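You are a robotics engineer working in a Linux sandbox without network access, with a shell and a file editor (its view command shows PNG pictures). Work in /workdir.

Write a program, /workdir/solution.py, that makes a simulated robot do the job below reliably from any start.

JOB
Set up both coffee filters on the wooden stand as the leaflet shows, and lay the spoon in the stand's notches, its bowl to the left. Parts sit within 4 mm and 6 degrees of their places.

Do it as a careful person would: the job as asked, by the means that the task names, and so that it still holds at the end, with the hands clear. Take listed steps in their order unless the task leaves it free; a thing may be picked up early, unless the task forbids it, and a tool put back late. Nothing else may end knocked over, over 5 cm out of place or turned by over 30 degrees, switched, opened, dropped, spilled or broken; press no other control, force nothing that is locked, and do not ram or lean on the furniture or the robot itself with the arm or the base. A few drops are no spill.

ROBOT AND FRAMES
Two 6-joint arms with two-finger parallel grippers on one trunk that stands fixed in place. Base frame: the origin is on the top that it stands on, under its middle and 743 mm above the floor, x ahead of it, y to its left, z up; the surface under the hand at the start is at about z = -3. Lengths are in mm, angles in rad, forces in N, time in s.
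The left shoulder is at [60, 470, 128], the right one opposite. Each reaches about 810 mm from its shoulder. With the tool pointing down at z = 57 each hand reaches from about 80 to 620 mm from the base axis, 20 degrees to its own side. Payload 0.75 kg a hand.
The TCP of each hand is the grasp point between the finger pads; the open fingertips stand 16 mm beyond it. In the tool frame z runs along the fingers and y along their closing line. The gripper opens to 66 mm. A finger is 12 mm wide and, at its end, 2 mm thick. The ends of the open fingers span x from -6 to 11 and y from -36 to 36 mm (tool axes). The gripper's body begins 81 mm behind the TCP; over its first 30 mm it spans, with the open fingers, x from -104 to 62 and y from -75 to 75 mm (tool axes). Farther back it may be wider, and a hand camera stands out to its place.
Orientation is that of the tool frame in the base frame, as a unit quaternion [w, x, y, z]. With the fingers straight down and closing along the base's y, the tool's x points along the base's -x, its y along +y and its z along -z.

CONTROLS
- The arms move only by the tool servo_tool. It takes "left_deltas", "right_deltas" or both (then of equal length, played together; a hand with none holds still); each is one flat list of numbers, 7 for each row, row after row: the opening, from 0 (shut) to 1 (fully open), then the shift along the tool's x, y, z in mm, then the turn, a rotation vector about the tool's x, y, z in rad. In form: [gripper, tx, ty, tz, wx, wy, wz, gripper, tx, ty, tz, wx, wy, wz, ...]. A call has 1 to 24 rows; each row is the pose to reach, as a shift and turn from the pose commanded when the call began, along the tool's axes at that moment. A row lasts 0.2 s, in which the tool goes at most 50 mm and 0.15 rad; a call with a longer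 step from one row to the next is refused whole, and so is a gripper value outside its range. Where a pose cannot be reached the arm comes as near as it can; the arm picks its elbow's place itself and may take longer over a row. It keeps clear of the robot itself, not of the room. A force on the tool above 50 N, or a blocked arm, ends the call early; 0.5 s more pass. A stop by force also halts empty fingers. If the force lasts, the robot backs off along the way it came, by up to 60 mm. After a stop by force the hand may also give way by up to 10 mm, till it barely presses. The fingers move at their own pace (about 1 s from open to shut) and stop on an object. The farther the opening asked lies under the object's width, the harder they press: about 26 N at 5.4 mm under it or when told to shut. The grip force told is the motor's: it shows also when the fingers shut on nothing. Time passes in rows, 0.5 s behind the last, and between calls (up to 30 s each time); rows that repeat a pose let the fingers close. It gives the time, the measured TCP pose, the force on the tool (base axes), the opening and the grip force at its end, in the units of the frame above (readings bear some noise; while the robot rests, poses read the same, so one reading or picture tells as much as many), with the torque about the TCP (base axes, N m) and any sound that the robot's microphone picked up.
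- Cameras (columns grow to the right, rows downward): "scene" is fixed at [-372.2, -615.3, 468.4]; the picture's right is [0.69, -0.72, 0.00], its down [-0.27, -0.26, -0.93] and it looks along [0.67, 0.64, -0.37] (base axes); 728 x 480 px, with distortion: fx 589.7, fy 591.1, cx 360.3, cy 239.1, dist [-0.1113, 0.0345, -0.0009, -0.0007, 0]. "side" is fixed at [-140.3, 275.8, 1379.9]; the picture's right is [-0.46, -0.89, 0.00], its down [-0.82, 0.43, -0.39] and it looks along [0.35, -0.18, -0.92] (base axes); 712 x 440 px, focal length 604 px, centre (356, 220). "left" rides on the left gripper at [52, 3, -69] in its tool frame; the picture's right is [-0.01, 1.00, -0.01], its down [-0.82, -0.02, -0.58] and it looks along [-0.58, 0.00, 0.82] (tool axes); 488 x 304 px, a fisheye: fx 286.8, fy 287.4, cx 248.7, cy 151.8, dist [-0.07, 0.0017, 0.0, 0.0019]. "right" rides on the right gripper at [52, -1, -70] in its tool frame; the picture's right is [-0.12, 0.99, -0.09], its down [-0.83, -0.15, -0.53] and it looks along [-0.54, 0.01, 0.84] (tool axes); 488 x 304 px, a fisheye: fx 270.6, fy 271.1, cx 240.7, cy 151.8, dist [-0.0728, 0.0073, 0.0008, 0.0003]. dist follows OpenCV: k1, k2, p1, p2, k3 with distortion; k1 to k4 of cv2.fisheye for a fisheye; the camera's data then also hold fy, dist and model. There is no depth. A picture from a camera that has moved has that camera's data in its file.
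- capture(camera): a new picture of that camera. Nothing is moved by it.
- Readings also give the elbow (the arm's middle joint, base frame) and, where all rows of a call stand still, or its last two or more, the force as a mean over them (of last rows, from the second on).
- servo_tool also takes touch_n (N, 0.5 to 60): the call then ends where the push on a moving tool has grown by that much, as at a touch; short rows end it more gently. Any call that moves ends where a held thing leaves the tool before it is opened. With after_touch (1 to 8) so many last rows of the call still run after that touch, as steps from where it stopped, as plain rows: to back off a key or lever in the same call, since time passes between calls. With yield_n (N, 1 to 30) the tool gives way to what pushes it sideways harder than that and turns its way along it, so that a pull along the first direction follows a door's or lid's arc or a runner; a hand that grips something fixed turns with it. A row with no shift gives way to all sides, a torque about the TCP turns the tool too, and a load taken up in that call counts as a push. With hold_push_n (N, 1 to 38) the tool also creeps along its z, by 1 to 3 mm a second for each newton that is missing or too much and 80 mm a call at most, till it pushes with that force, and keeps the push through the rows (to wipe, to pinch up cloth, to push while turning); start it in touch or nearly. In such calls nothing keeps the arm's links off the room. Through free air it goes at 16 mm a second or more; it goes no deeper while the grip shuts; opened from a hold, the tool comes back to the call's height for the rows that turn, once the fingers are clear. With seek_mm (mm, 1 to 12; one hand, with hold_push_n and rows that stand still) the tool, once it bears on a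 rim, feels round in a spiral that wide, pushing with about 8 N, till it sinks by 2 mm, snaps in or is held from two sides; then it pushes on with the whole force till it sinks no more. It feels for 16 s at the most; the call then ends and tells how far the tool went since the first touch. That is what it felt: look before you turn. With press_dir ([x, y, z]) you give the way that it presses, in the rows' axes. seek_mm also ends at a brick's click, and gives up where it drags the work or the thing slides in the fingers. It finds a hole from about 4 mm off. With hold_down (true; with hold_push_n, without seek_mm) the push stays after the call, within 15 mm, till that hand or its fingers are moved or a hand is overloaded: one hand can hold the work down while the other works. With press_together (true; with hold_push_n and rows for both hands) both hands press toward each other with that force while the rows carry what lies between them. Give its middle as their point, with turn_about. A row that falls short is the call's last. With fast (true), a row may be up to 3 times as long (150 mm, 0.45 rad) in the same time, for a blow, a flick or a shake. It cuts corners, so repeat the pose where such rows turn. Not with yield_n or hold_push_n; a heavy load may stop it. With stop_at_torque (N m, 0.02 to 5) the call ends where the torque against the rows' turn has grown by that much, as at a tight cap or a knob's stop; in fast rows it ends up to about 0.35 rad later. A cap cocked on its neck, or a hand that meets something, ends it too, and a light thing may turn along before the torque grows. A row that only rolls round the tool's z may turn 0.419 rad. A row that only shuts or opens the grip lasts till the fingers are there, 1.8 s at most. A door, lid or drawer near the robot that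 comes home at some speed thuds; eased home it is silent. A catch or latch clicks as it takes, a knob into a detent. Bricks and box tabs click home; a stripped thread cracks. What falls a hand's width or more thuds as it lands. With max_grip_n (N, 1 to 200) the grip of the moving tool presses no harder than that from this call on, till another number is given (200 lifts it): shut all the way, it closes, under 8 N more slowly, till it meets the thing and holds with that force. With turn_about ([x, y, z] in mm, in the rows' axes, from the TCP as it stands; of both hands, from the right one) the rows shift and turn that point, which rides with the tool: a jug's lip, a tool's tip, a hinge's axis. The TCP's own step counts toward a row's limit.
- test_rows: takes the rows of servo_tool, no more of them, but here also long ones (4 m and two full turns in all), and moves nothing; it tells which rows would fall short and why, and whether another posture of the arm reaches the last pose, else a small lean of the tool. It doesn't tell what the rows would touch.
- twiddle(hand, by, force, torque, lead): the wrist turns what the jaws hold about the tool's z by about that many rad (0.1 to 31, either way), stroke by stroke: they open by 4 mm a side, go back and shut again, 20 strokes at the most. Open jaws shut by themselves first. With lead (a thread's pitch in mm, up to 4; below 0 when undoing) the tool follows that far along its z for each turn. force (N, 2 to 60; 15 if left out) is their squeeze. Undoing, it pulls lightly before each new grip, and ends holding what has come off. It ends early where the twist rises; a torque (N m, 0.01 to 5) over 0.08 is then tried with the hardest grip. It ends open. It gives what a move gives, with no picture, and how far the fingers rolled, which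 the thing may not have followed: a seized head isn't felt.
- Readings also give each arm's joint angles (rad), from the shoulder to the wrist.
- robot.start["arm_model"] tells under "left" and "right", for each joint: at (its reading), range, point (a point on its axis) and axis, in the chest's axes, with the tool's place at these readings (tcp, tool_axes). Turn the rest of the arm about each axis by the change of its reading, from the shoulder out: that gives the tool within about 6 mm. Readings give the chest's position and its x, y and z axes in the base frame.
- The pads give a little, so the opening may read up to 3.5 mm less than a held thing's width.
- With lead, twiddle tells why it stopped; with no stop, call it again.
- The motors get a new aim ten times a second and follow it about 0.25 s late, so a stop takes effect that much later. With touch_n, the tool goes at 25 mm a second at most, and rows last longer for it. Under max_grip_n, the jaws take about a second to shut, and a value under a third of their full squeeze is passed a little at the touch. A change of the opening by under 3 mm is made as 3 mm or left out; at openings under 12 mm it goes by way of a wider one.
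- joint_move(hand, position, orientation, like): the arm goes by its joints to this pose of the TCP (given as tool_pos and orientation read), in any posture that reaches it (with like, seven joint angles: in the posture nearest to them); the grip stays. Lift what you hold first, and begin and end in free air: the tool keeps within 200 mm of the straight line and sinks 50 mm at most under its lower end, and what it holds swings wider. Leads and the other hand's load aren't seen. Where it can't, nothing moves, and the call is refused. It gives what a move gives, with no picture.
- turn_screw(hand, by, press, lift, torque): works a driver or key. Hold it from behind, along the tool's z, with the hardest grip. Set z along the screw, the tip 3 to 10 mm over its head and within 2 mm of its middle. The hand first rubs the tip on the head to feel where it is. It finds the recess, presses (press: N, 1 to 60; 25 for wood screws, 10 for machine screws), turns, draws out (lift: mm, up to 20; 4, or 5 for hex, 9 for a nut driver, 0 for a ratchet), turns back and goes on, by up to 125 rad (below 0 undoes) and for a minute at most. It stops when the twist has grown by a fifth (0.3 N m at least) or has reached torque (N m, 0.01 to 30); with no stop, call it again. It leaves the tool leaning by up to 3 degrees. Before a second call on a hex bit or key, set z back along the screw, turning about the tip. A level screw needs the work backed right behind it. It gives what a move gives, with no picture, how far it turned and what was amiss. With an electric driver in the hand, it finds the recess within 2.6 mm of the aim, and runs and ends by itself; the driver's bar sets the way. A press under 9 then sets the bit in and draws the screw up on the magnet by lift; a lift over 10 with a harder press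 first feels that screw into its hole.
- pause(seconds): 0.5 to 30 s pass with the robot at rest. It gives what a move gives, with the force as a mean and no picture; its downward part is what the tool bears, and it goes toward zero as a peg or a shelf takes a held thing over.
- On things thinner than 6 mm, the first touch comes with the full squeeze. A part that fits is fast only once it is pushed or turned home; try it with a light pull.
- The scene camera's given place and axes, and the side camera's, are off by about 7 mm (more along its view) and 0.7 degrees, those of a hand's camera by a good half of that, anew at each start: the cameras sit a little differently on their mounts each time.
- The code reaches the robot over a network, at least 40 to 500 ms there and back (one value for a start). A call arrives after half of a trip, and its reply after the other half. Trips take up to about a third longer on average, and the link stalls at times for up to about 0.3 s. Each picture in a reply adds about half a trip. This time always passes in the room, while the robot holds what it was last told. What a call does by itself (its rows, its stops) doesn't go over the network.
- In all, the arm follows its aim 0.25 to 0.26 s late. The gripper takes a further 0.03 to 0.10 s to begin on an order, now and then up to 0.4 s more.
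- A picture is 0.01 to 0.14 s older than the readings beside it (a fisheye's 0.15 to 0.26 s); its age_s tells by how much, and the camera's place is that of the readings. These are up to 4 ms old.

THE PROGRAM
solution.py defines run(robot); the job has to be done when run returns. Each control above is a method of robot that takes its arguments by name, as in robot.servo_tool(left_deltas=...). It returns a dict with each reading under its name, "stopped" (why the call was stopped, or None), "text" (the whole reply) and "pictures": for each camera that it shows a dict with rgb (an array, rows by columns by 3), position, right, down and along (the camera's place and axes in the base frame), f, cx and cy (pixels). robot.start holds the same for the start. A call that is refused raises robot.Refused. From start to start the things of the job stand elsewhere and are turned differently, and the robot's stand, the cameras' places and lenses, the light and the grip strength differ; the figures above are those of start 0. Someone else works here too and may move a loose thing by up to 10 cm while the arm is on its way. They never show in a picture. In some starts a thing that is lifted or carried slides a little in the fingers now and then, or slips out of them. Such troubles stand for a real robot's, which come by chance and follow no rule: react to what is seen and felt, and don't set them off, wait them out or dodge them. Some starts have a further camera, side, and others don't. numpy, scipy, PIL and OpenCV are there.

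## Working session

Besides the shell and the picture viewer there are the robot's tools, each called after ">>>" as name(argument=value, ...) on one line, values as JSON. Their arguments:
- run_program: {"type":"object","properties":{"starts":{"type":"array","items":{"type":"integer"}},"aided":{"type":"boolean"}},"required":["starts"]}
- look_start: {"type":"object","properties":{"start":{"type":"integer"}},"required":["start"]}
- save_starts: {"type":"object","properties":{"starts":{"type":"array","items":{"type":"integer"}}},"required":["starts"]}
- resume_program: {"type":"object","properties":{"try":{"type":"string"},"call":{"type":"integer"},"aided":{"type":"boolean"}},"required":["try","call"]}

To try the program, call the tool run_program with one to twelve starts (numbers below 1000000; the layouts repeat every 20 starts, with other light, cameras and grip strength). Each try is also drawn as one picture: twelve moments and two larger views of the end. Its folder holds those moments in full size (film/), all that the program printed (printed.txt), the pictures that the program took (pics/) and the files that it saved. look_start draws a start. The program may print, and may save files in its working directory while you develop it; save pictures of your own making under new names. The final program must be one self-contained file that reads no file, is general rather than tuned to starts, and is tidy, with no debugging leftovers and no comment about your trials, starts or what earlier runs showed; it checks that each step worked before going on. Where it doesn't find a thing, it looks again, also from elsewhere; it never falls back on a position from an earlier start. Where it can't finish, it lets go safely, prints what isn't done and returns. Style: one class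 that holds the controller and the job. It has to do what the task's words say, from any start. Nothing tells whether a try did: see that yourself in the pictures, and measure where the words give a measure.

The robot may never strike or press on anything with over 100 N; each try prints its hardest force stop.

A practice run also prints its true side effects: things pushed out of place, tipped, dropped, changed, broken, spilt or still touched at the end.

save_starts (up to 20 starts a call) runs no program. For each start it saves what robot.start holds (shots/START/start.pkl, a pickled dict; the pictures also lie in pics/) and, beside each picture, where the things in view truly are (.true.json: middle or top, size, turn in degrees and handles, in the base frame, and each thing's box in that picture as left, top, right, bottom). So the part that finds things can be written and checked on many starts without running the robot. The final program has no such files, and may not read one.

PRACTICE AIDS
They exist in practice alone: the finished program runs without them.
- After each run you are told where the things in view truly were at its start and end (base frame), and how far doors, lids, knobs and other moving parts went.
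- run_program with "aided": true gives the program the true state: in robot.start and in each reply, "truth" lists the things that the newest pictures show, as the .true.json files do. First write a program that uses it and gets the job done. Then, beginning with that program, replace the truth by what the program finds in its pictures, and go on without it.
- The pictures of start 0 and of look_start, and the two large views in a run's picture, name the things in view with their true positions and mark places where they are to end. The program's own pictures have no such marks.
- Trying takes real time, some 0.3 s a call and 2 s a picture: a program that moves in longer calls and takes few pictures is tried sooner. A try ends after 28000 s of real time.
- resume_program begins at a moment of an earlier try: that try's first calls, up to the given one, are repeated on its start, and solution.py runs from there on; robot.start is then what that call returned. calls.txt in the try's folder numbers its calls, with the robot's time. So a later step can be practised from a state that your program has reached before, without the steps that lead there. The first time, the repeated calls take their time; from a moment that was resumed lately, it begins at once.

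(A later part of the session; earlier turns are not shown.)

```bash
cd /workdir && ls . src dev runs && cat mk && cat src/10_head.py src/20_geo.py
```

```text
.:
dev
main.py
mk
pics
runs
shots
solution.py
src
start0
tmp

dev:
a1.py
a4.py
ba0.py
base0.py
base1.py
design.py
e1.py
e2.py
e3.py
e4.py
ev.py
fg2.py
fing.py
fitgeo.py
geo.py
hook1.py
mont.py
plot.py
v1.py
v2.py
v3.py

runs:
003_start10
004_start0
005_start0
005_start2
005_start5
006_start2
007_start0
008_start0
009_start0
009_start1
009_start10
009_start12
009_start3
009_start4
009_start7
009_start8

src:
10_head.py
20_geo.py
70_ctl.py
#!/bin/bash
# ./mk [hook files] : builds main.py (final) and solution.py (main + hooks)
cd /workdir; cat src/*.py > main.py; cat main.py "$@" > solution.py; python3 -c "import ast;ast.parse(open('solution.py').read())"
"""Set up two drip coffee filters and their spoon on the wooden stand.

The arms first photograph the table and calibrate themselves from those pictures.
Every thing is then found, grasped, set down and checked by fitting its known edges
to pictures of the hand cameras. Lengths are in mm, angles in rad, poses are 4 x 4.
"""
from types import SimpleNamespace as Record

import cv2
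import numpy as np
from numpy.linalg import inv, norm
from scipy import ndimage, sparse
from scipy.sparse.csgraph import connected_components
from scipy.spatial.transform import Rotation

DEG = np.pi / 180
X, Y, Z = np.eye(3)

# The robot.
MOVING_JOINTS = [0, 1, 3, 4, 5, 6]
JOINT_PLAY = np.array([0.13, 0.75, 0.55, 0.28, 0.35, 0.3]) * DEG  # lag by friction, each way
TOOL_DOWN = np.diag([-1.0, 1.0, -1.0, 1.0])
FINGERTIP = np.array([3.0, 0.0, 16.0])
# Cuts through a finger: z, x from, x to, and y from, y to counted from the pad's end.
FINGER = np.array([[16, -1.8, 7.8, 0, 2.3], [6, -6.3, 9.7, 1.4, 7], [-4, -10.8, 11.6, 2.8, 11.7],
                   [-14, -15.3, 13.4, 4.2, 16.3], [-25, -20.2, 15.5, 5.8, 21.5],
                   [-31, -23, 18, 6, 24], [-38, -27, 23, 6.5, 26], [-46, -30, 27, 7, 28],
                   [-58, -26, 24, 7, 28], [-75, -24, 20, 7, 30]])
# Expected errors of an arm: joint zeros, base turn and shift, camera turn and shift.
ARM_SPREAD = np.r_[np.array([1.3, 0.2, 0.25, 3, 2.2, 2.5]) * DEG,
                   [0.15 * DEG] * 3, [1.6] * 3, [0.2 * DEG] * 3, [0.2] * 3]
# Survey poses: bearing, distance, height, twist and pitch, for the right arm, in degrees and mm.
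SURVEY = [(55, 440, 260, -20, 0), (65, 440, 230, -60, 0), (65, 440, 250, -85, 15),
          (60, 220, 280, -30, 12), (15, 340, 280, -60, 25), (35, 320, 220, 0, -15),
          (30, 220, 280, 30, 12), (0, 280, 280, 60, 12), (0, 460, 280, 90, 25),
          (5, 450, 280, 80, 5), (60, 280, 280, 120, 25), (60, 340, 280, 90, 25),
          (60, 400, 280, 60, 0), (60, 280, 280, 60, 12), (45, 280, 280, 30, 12)]


# ---------------------------------------------------------------- poses and kinematics

def pose(turn=(0, 0, 0), shift=(0, 0, 0)):
    """Poses from rotation vectors and positions."""
    turn, shift = np.broadcast_arrays(np.asarray(turn, float), np.asarray(shift, float))
    result = np.tile(np.eye(4), turn.shape[:-1] + (1, 1))
    matrices = Rotation.from_rotvec(turn.reshape(-1, 3).copy()).as_matrix()
    result[..., :3, :3] = matrices.reshape(turn.shape + (3,))
    result[..., :3, 3] = shift
    return result


def turn_of(poses):
    """Rotation vectors of poses."""
    vectors = Rotation.from_matrix(poses[..., :3, :3].reshape(-1, 3, 3)).as_rotvec()
    return vectors.reshape(poses.shape[:-2] + (3,))


def moved(poses, shift):
    """Poses shifted along the base's axes."""
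    return pose(shift=shift) @ poses


def about(point, motion):
    """The motion, with its turn made about the point."""
    return pose(shift=point) @ motion @ pose(shift=-np.asarray(point))


def transform(poses, points):
    return points @ np.swapaxes(poses[..., :3, :3], -1, -2) + poses[..., None, :3, 3]


def unit(vectors):
    return vectors / np.maximum(norm(vectors, axis=-1, keepdims=True), 1e-12)


def wrap(angle):
    return (angle + np.pi) % (2 * np.pi) - np.pi


def bearing(vectors):
    return np.arctan2(vectors[..., 1], vectors[..., 0])


def tilt_of(frame):
    return np.arccos(np.clip(frame[2, 2], -1, 1))


def forward(arm, joints):
    """Tool poses of the nominal arm, and how they turn and shift with each joint."""
    turns = pose(arm.axes * (joints - arm.at)[..., None])
    links = about(arm.points, turns)
    frame, axes, points = np.tile(np.eye(4), joints.shape[:-1] + (1, 1)), [], []
    for j in range(6):
        axes.append(frame[..., :3, :3] @ arm.axes[j])
        points.append(frame[..., :3, :3] @ arm.points[j] + frame[..., :3, 3])
        frame = frame @ links[..., j, :, :]
    tool, axes, points = frame @ arm.tool, np.stack(axes, -2), np.stack(points, -2)
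    twists = np.concatenate([axes, np.cross(axes, tool[..., None, :3, 3] - points)], -1)
    return tool, np.swapaxes(twists, -1, -2)


def backward(arm, tools, guess):
    """Joint angles of the nominal arm for tool poses, and which of them were found."""
    joints = np.array(np.broadcast_to(guess, tools.shape[:-2] + (6,)))
    weight = np.array([200.0, 200, 200, 1, 1, 1])
    for _ in range(20):
        reached, jacobian = forward(arm, joints)
        error = weight * np.concatenate([turn_of(tools @ inv(reached)),
                                         (tools - reached)[..., :3, 3]], -1)
        found = np.abs(error).max(-1) < 0.02
        if found.all():
            break
        rows = np.swapaxes(jacobian, -1, -2) * weight
        normal = rows @ np.swapaxes(rows, -1, -2) + 10 * np.eye(6)
        step = np.linalg.solve(normal, rows @ error[..., None])[..., 0]
        joints += step / np.maximum(1, 2 * np.abs(step).max(-1, keepdims=True))
    return joints, found


def base_error(arm):
    return about(arm.points[0], pose(arm.errors[6:9], arm.errors[9:12]))


def tool_at(arm, joints):
    """Where the tool truly is at these joint readings."""
    return base_error(arm) @ forward(arm, joints + arm.errors[:6])[0]


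def camera_on_tool(arm):
    return about(FINGERTIP, pose(arm.errors[12:15], arm.errors[15:])) @ arm.mount


def to_polar(arm, tools):
    """Tool poses as bearing and distance from the shoulder, height, twist and two leans."""
    outward = tools[..., :3, 3] - arm.points[1]
    level = tools @ TOOL_DOWN
    heading = np.arctan2(level[..., 1, 0] - level[..., 0, 1], level[..., 0, 0] + level[..., 1, 1])
    lean = turn_of(pose(-heading[..., None] * Z) @ level)
    return np.stack([bearing(outward), norm(outward[..., :2], axis=-1), tools[..., 2, 3],
                     wrap(heading - bearing(outward)), lean[..., 0], lean[..., 1]], -1)


def from_polar(arm, polar):
    angle, distance, height, twist, roll, pitch = np.moveaxis(np.asarray(polar)[..., None], -2, 0)
    place = arm.points[1] * (X + Y) + distance * (np.cos(angle) * X + np.sin(angle) * Y) + height * Z
    return pose((angle + twist) * Z, place) @ pose(roll * X + pitch * Y) @ TOOL_DOWN


def joints_for(arm, tools):
    """Joint readings that truly bring the tool to these poses, and their room to the limits."""
    nominal = inv(base_error(arm)) @ tools
    polar = to_polar(arm, nominal)
    guess = np.tile([0, 0.2, 1.5, 0, 1.4, 0], tools.shape[:-2] + (1,))
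    guess[..., 0], guess[..., 5] = -arm.side * polar[..., 0], arm.side * polar[..., 3]
    joints, found = backward(arm, nominal, guess)
    joints -= arm.errors[:6]
    room = np.minimum(joints - arm.limits[:, 0], arm.limits[:, 1] - joints).min(-1)
    return joints, np.where(found, room, -1.0)


def read_tool(reading, name):
    w, x, y, z = reading[name + "_orientation"]
    return pose(Rotation.from_quat([x, y, z, w]).as_rotvec(), reading[name + "_tool_pos"])


def read_camera(picture):
    axes = np.transpose([picture["right"], picture["down"], picture["along"]])
    return pose(Rotation.from_matrix(axes).as_rotvec(), picture["position"])


def make_arm(start, name):
    model, chest = start["arm_model"][name], np.array(start["chest position"])
    at, limits, points, axes = (np.array(model[key], float)[MOVING_JOINTS]
                                for key in ("at", "range", "point", "axis"))
    limits += [0.05, -0.05]
    limits[[2, 4], 0] = 0.5, 0.3  # keep elbow and wrist bent
    turn = Rotation.from_matrix(np.transpose(model["tool_axes"])).as_rotvec()
    return Record(name=name, side=1 if name == "left" else -1, at=at, limits=limits,
                  points=points + chest, axes=unit(axes), tool=pose(turn, model["tcp"] + chest),
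                  mount=inv(read_tool(start, name)) @ read_camera(start["pictures"][name]),
                  errors=np.zeros(len(ARM_SPREAD)), joints=at.copy(), lead=np.zeros(6),
                  stuck=np.zeros(6, bool), opening=1.0, width=start[name + "_gripper_width"], load=None)


# ---------------------------------------------------------------- hand cameras

def distortion(lens, angle):
    return 1 + sum(k * angle ** (2 * n + 2) for n, k in enumerate(lens.dist))


def project(lens, camera, points):
    """Pixels of points, given in the same frame as the camera's pose."""
    local = (points - camera[:3, 3]) @ camera[:3, :3]
    angle = np.minimum(np.arctan2(norm(local[..., :2], axis=-1), local[..., 2]), 1.5)
    return unit(local[..., :2]) * (angle * distortion(lens, angle))[..., None] * lens.focal + lens.centre


def sight_lines(lens, pixels):
    """Unit vectors in the camera's frame through the pixels."""
    flat = (pixels - lens.centre) / lens.focal
    angle = radius = norm(flat, axis=-1, keepdims=True)
    for _ in range(8):
        angle = radius / distortion(lens, angle)
    return np.concatenate([unit(flat) * np.sin(angle), np.cos(angle)], -1)


def sample(image, pixels, mode=cv2.INTER_LINEAR):
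    """The image at a two-dimensional array of pixels; zero outside."""
    return cv2.remap(image, pixels.astype(np.float32), None, mode)


def finger_corners(width):
    """Corners of the cuts through both fingers, as finger x cut x corner x 3."""
    return np.array([[[(x, side * (width / 2 + 0.15 + y), z) for x in (x0, x1) for y in (y0, y1)]
                      for z, x0, x1, y0, y1 in FINGER] for side in (-1, 1)])


def free_pixels(view):
    """The part of a picture that the fingers and the lens's rim leave free."""
    rows, columns = view.tone.shape[:2]
    free = np.zeros((rows, columns), np.uint8)
    cv2.circle(free, (columns // 2, rows // 2), int(0.53 * columns), 1, -1)
    for finger in project(view.lens, camera_on_tool(view.arm), finger_corners(view.width)):
        for cuts in zip(finger, finger[1:]):
            cv2.fillConvexPoly(free, cv2.convexHull(np.vstack(cuts).round().astype(np.int32)), 0)
    return cv2.erode(free, np.ones((9, 9)), borderValue=0)


def make_view(arm, picture):
    lens = Record(focal=np.array([picture["f"], picture["fy"]]), dist=picture["dist"],
                  centre=np.array([picture["cx"], picture["cy"]]))
    view = Record(arm=arm, lens=lens, width=arm.width, rgb=picture["rgb"],
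                  tone=np.sqrt(picture["rgb"].astype(np.float32) / 255),
                  joints=backward(arm, read_camera(picture) @ inv(arm.mount), arm.joints)[0])
    view.free = free_pixels(view)
    place_view(view)
    return view


def place_view(view):
    view.tool = tool_at(view.arm, view.joints)
    view.camera = view.tool @ camera_on_tool(view.arm)
```

```bash
cd /workdir && cat src/70_ctl.py dev/hook1.py dev/ba0.py
```

```text
class CoffeeSetter:
    """The controller of both arms and the job."""

    def __init__(self, robot):
        self.robot = robot
        self.arms = [make_arm(robot.start, name) for name in ("left", "right")]

    # ------------------------------------------------------------ controller

    def send(self, arm, steps, **options):
        """Shift the joints' command by each row of steps; tell whether all were played."""
        before, done = arm.joints, np.zeros(6)
        for first in range(0, len(steps), 20):
            chunk = steps[first:first + 20]
            deltas = (inv(forward(arm, before + arm.lead + done)[0])
                      @ forward(arm, before + arm.lead + chunk)[0])
            rows = np.c_[np.full(len(chunk), arm.opening), deltas[:, :3, 3], turn_of(deltas)]
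            reply = self.robot.servo_tool(**{arm.name + "_deltas": rows.ravel().tolist()}, **options)
            arm.joints = backward(arm, read_tool(reply, arm.name),
                                  np.array(reply[arm.name + "_joint angles"])[MOVING_JOINTS])[0]
            arm.width, done = reply[arm.name + "_gripper_width"], chunk[-1]
            if reply["stopped"]:
                arm.lead = np.zeros(6)
                return False
        went = arm.joints - before
        slid = np.abs(went) > np.maximum(0.4 * JOINT_PLAY, 0.4 * np.abs(done))
        arm.lead = np.clip(arm.lead + done - went, -JOINT_PLAY, JOINT_PLAY)
        return True

    def follow(self, arm, path, rest=1):
        """Run along joint waypoints, leading each joint by its friction."""
        start, lead, steps = arm.joints, arm.lead, []
        for previous, joints in zip([start, *path], path):
            lead = np.clip(lead + 3 * (joints - previous), -JOINT_PLAY, JOINT_PLAY)
            steps.append(joints - start + lead - arm.lead)
        finished = self.send(arm, np.array(steps + steps[-1:] * rest))
        if finished:
            arm.lead = lead
        return finished

    def nudge(self, arm, step):
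        """Try a small step of the joints, taking up their slack without overshooting."""
        way, before = np.sign(step), arm.joints
        slack = 0.5 * (JOINT_PLAY - way * arm.lead) + 0.2 * JOINT_PLAY * arm.stuck
        finished = self.send(arm, np.tile(step + way * slack, (2, 1)))
        went = (arm.joints - before) * way
        arm.stuck = went < 0.4 * np.abs(step)
        arm.lead = np.where(went > 0.3 * JOINT_PLAY, way * JOINT_PLAY, arm.lead)
        return finished

    def settle(self, arm, goal, point, within=0.4, height=1.5):
        """Bring a point of the tool to its place; tell how far aside it stays."""
        wanted = joints_for(arm, goal)[0]
        arm.stuck[:] = False
        for _ in range(20):
            tool = tool_at(arm, arm.joints)
            error = ((goal - tool) @ np.r_[point, 1])[:3]
            step = wanted - arm.joints
            if np.abs(step[[2, 3, 5]]).max() > 0.7 * DEG:
                step[np.abs(step) < 0.2 * DEG] = 0
            elif norm(error[:2]) < within and abs(error[2]) < height:
                break
            else:
                # Waist, shoulder and wrist suffice for a point; friction holds the rest still.
                jacobian = forward(arm, arm.joints + arm.errors[:6])[1][:, [0, 1, 4]]
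                levers = jacobian[3:] + np.cross(jacobian[:3].T, tool[:3, :3] @ point).T
                turns = np.linalg.solve(levers, error)
                needed = np.abs(turns) * norm(levers, axis=0) / (within, height, within)
                active = needed >= min(0.65, needed.max())
                weight = np.array([1, 1, within / height / 3])
                step = np.zeros(6)
                step[np.array([0, 1, 4])[active]] = np.linalg.lstsq(
                    levers[:, active] * weight[:, None], error * weight, rcond=None)[0]
            self.nudge(arm, np.clip(step, -2 * DEG, 2 * DEG))
        return norm(((goal - tool_at(arm, arm.joints)) @ np.r_[point, 1])[:2])

    def swing(self, arm, goal, pace=40, rest=1):
        """Move round the shoulder to a tool pose."""
        first, last = to_polar(arm, tool_at(arm, arm.joints)), to_polar(arm, goal)
        change = np.abs(last - first)
        length = norm([change[0] * max(first[1], last[1]), change[1], change[2]])
        rows = int(max(length / pace, (change[0] + norm(change[3:])) / 0.115) * np.pi / 2) + 2
        share = (1 - np.cos(np.linspace(0, np.pi, rows + 1)[1:, None])) / 2
        path, room = joints_for(arm, from_polar(arm, first + share * (last - first)))
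        if room.min() < -0.04:
            return False
        return self.follow(arm, path, rest)

    def look(self, arm):
        return make_view(arm, self.robot.capture(camera=arm.name)["pictures"][arm.name])

    def station(self, arm, angle, distance, height, twist, pitch):
        mirror = -arm.side * DEG
        return from_polar(arm, [angle * mirror, distance, height, twist * mirror, 0, pitch * DEG])

    def park(self, arm):
        self.swing(arm, self.station(arm, 0, 280, 280, 30, 0))

    def survey(self):
        views = []
        self.park(self.arms[1])
        for arm in self.arms:
            for station in SURVEY:
                if self.swing(arm, self.station(arm, *station), rest=4):
                    views.append(self.look(arm))
                else: print('failed',station)
            self.park(arm)
        return views

import pickle
def run(robot):
    c=CoffeeSetter(robot); log=[]
    cap=robot.capture; sv=robot.servo_tool; n=[0]; last=[None]
    class R:
        start=robot.start; Refused=robot.Refused
        def capture(s,camera):
            r=cap(camera=camera); log.append((camera,r['pictures'][camera],last[0])); return r
        def servo_tool(s,**k):
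            n[0]+=1; r=sv(**k); last[0]=r
            if r['stopped']: print('STOP',r['stopped'])
            return r
    c.robot=R()
    c.survey()
    pickle.dump(dict(start=robot.start,log=log),open('survey.pkl','wb'))
    rng=np.random.default_rng(0);out=[]
    for arm in c.arms:
        for k in range(4):
            g=c.station(arm,rng.uniform(62,66),rng.uniform(300,560),rng.uniform(140,190),rng.uniform(-30,30),-20)
            c.swing(arm,moved(g,30*Z));c.swing(arm,g,pace=15,rest=2)
            e0=(g-tool_at(arm,arm.joints))[:3,3];n[0]=0
            e=c.settle(arm,g,np.array([0,0,50.]));out.append(f'{norm(e0[:2]):.1f}/{e0[2]:.0f}:{n[0]}'+(f'!{e:.1f}' if e>.4 else ''))
        c.park(arm)
    print(' '.join(out))
import sys; sys.path.insert(0,'dev')
from base1 import *
import cv2, scipy.sparse as sp
from scipy.sparse.csgraph import connected_components
np.set_printoptions(precision=2,suppress=True,linewidth=180)
def rays(p,uv):
    K=np.array([[p['f'],0,p['cx']],[0,p.get('fy',p['f']),p['cy']],[0,0,1]])
    xy=(uv-[p['cx'],p['cy']])/[p['f'],p['fy']]
    td=np.linalg.norm(xy,axis=-1);t=td.copy();k=p['dist']
    for i in range(8): t=td/(1+k[0]*t**2+k[1]*t**4+k[2]*t**6+k[3]*t**8)
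    s=np.sin(t)/np.maximum(td,1e-9)
    return np.concatenate([xy*s[...,None],np.cos(t)[...,None]],-1)
def proj(p,X):
    r=np.hypot(X[...,0],X[...,1]);t=np.arctan2(r,X[...,2]);k=p['dist']
    s=t*(1+k[0]*t**2+k[1]*t**4+k[2]*t**6+k[3]*t**8)/np.maximum(r,1e-9)
    return X[...,:2]*s[...,None]*[p['f'],p['fy']]+[p['cx'],p['cy']]
def camT(p): return TT(Rot.from_matrix(np.array([p['right'],p['down'],p['along']]).T).as_matrix(),p['position'])
def match(L):
    sift=cv2.SIFT_create(contrastThreshold=0.025,enable_precise_upscale=True);F=[]
    for l in L:
        g=cv2.cvtColor(l['pic']['rgb'],cv2.COLOR_RGB2GRAY)
        same=[cv2.cvtColor(m['pic']['rgb'],cv2.COLOR_RGB2GRAY) for m in L if m['cam']==l['cam'] and abs(m['read'][m['cam']+'_gripper_width']-l['read'][l['cam']+'_gripper_width'])<3]
        mask=cv2.erode((np.percentile(same,80,axis=0)>85).astype(np.uint8),np.ones((11,11)))
        k,d=sift.detectAndCompute(g,mask);uv=np.array([a.pt for a in k]);d=np.sqrt(d/d.sum(1,keepdims=True))
        F.append((uv,d,rays(l['pic'],uv)))
    off=np.cumsum([0]+[len(f[0]) for f in F]);E=[]
    for i in range(len(L)):
        for j in range(i):
            S=F[i][1]@F[j][1].T;b=S.argmax(1);s2=np.partition(S,-2,axis=1)[:,-2:]
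            d=np.sqrt(np.maximum(2-2*s2,1e-9));ok=(d[:,1]<.75*d[:,0])&(S.argmax(0)[b]==np.arange(len(b)))
            a=np.where(ok)[0];b=b[ok]
            Ti,Tj=camT(L[i]['pic']),camT(L[j]['pic'])
            ra,rb=F[i][2][a]@Ti[:3,:3].T,F[j][2][b]@Tj[:3,:3].T;t=Ti[:3,3]-Tj[:3,3];t/=np.linalg.norm(t)
            ok=np.abs(np.cross(ra,rb)@t)<.12;a,b=a[ok],b[ok]
            if len(a)<14: continue
            pa,pb=F[i][2][a],F[j][2][b];pa=pa[:,:2]/pa[:,2:];pb=pb[:,:2]/pb[:,2:]
            Em,inl=cv2.findEssentialMat(pa,pb,np.eye(3),cv2.RANSAC,.999,1./270)
            if inl is None or inl.sum()<14: continue
            inl=inl[:,0]>0;E+=list(zip(a[inl]+off[i],b[inl]+off[j]))
    E=np.array(E);n,lab=connected_components(sp.coo_matrix((np.ones(len(E)),(E[:,0],E[:,1])),(off[-1],)*2),directed=False)
    img=np.repeat(np.arange(len(L)),np.diff(off));cnt=np.bincount(lab);keep=cnt[lab]>=3
    return img[keep],np.unique(lab[keep],return_inverse=True)[1],np.vstack([f[2] for f in F])[keep]
def skew(v):
    S=np.zeros(v.shape[:-1]+(3,3));S[...,0,1]=-v[...,2];S[...,0,2]=v[...,1];S[...,1,2]=-v[...,0];return S-np.swapaxes(S,-1,-2)
def solve(poses,x,sig,img,trk,ray,iters=25,P=None,sc0=30):
    N=trk.max()+1;e1=np.cross(ray,[0,1,0]);e1/=np.linalg.norm(e1,axis=1)[:,None];B=np.stack([e1,np.cross(ray,e1)],1)*270
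    for it in range(iters):
        T,G=poses(x)  # G: n x 6 x npar world twist (w, v at camera)
        R,c=T[img,:3,:3],T[img,:3,3]
        if P is None or (it<8 and sc0>5):
            d=np.einsum('nij,nj->ni',R,ray);M=np.eye(3)-d[:,:,None]*d[:,None];ww=np.ones(len(d)) if it==0 else w
            A=np.zeros((N,3,3));b=np.zeros((N,3));np.add.at(A,trk,ww[:,None,None]*(M+1e-4*np.eye(3)));np.add.at(b,trk,ww[:,None]*(np.einsum('nij,nj->ni',M,c)+1e-4*(c+500*d)));P=np.linalg.solve(A,b[...,None])[...,0]
        V=P[trk]-c;dist=np.linalg.norm(V,axis=1);U=V/dist[:,None];BW=B@R.transpose(0,2,1)
        r=np.einsum('nij,nj->ni',BW,U);JP=BW@(np.eye(3)-U[:,:,None]*U[:,None])/dist[:,None,None]
        JC=np.concatenate([JP@skew(V),-JP],2)
        sc=max(.6,sc0*.7**it);e=np.linalg.norm(r,axis=1);w=1/(1+(e/sc)**2)**1.5;sw=np.sqrt(w)/max(.35,sc/3)
        n=len(img);rows=np.arange(2*n).reshape(n,2,1)
        Jc=sp.csr_matrix(((JC*sw[:,None,None]).ravel(),(np.broadcast_to(rows,(n,2,6)).ravel(),np.broadcast_to(img[:,None,None]*6+np.arange(6),(n,2,6)).ravel())),(2*n,6*len(T)))
        JPw=JP*sw[:,None,None]
        Jp=sp.csr_matrix((JPw.ravel(),(np.broadcast_to(rows,(n,2,3)).ravel(),np.broadcast_to(trk[:,None,None]*3+np.arange(3),(n,2,3)).ravel())),(2*n,3*N))
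        H=np.zeros((N,3,3));np.add.at(H,trk,JPw.transpose(0,2,1)@JPw);Hi=sp.bsr_matrix((np.linalg.inv(H+1e-4*np.eye(3)),np.arange(N),np.arange(N+1))).tocsr()
        rw=(r*sw[:,None]).ravel();W=Jc.T@Jp;S=(Jc.T@Jc-W@Hi@W.T).toarray();g=Jc.T@rw-W@(Hi@(Jp.T@rw))
        G=G.reshape(-1,len(x));A=G.T@S@G+np.diag(1/sig**2);dx=-np.linalg.solve(A,G.T@g+x/sig**2)
        x=x+dx;P=P-(Hi@(Jp.T@rw+W.T@(G@dx))).reshape(-1,3)
    return x,P,e,np.linalg.inv(A),S
def feats(k,q):
    T,A,P=k.fk(q,True)
    cm=[(P[1]+P[2])/2,(P[2]+P[3])/2,(P[3]+P[4])/2,P[5]];ms=[.8,.4,.4,.8];first=[1,2,3,4]
    tau=np.array([sum(m*9.81e-3*np.cross(c-P[j],[0,0,-1])@A[j] for c,m,f in zip(cm,ms,first) if f>=j) for j in range(6)])
    return tau
if __name__=='__main__':
  for run in sys.argv[1:]:
    D=pickle.load(open(f'runs/{run}/log.pkl','rb'));L=[l for l in D['log'] if l['cam'] in('left','right')]
    img,trk,ray=match(L);print(run,len(img),trk.max())
    K={h:Kin(D['start'],h) for h in('left','right')};Q=[np.array(l['read'][l['cam']+'_joint angles'])[J6] for l in L]
    tau=[feats(K[l['cam']],q) for l,q in zip(L,Q)]
    M=[np.linalg.inv(K[l['cam']].fk(q))@camT(l['pic']) for l,q in zip(L,Q)]
    NA=18;sig=np.r_[np.tile(np.r_[[.03]*6,[.01]*6,[.007]*3,[3]*3],2),[.005]*(6*len(L))]
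    def poses(x):
        T=[];G=np.zeros((len(L),6,len(x)))
        for i,l in enumerate(L):
            o=NA*(l['cam']=='right');a=x[o:o+NA];o2=2*NA+6*i
            F,A,P=K[l['cam']].fk(Q[i]+a[:6]+a[6:12]*tau[i]+x[o2:o2+6],True)
            C=F@M[i]@TT(rv(a[12:15]),a[15:18]);T.append(C)
            J=np.vstack([A.T,np.cross(A,C[:3,3]-P).T])
            G[i,:,o:o+6]=J;G[i,:,o+6:o+12]=J*tau[i];G[i,:,o2:o2+6]=J;G[i,:3,o+12:o+15]=C[:3,:3];G[i,3:,o+15:o+18]=C[:3,:3]
        return np.array(T),G
    x,P,e,C,S=solve(poses,np.zeros(len(sig)),sig,img,trk,ray)
    print('inl',(e<1).mean(),np.median(e[e<2]),np.bincount(img[e<1]))
    sd=np.sqrt(np.diag(C))
    for o in(0,NA): print(np.degrees(x[o:o+15]),x[o+15:o+18],'\n  sd',np.degrees(sd[o:o+15]),sd[o+15:o+18])
    r=np.degrees(x[2*NA:].reshape(-1,6));ok=np.bincount(img[e<1],minlength=len(L))>25
    for h in('left','right'):
        m=ok&np.array([l['cam']==h for l in L]);print(h,'res sd',r[m].std(0))
    pickle.dump(dict(T=poses(x)[0],P=P,e=e,img=img,trk=trk,ray=ray,x=x,ok=ok),open(f'runs/{run}/ba.pkl','wb'))
```

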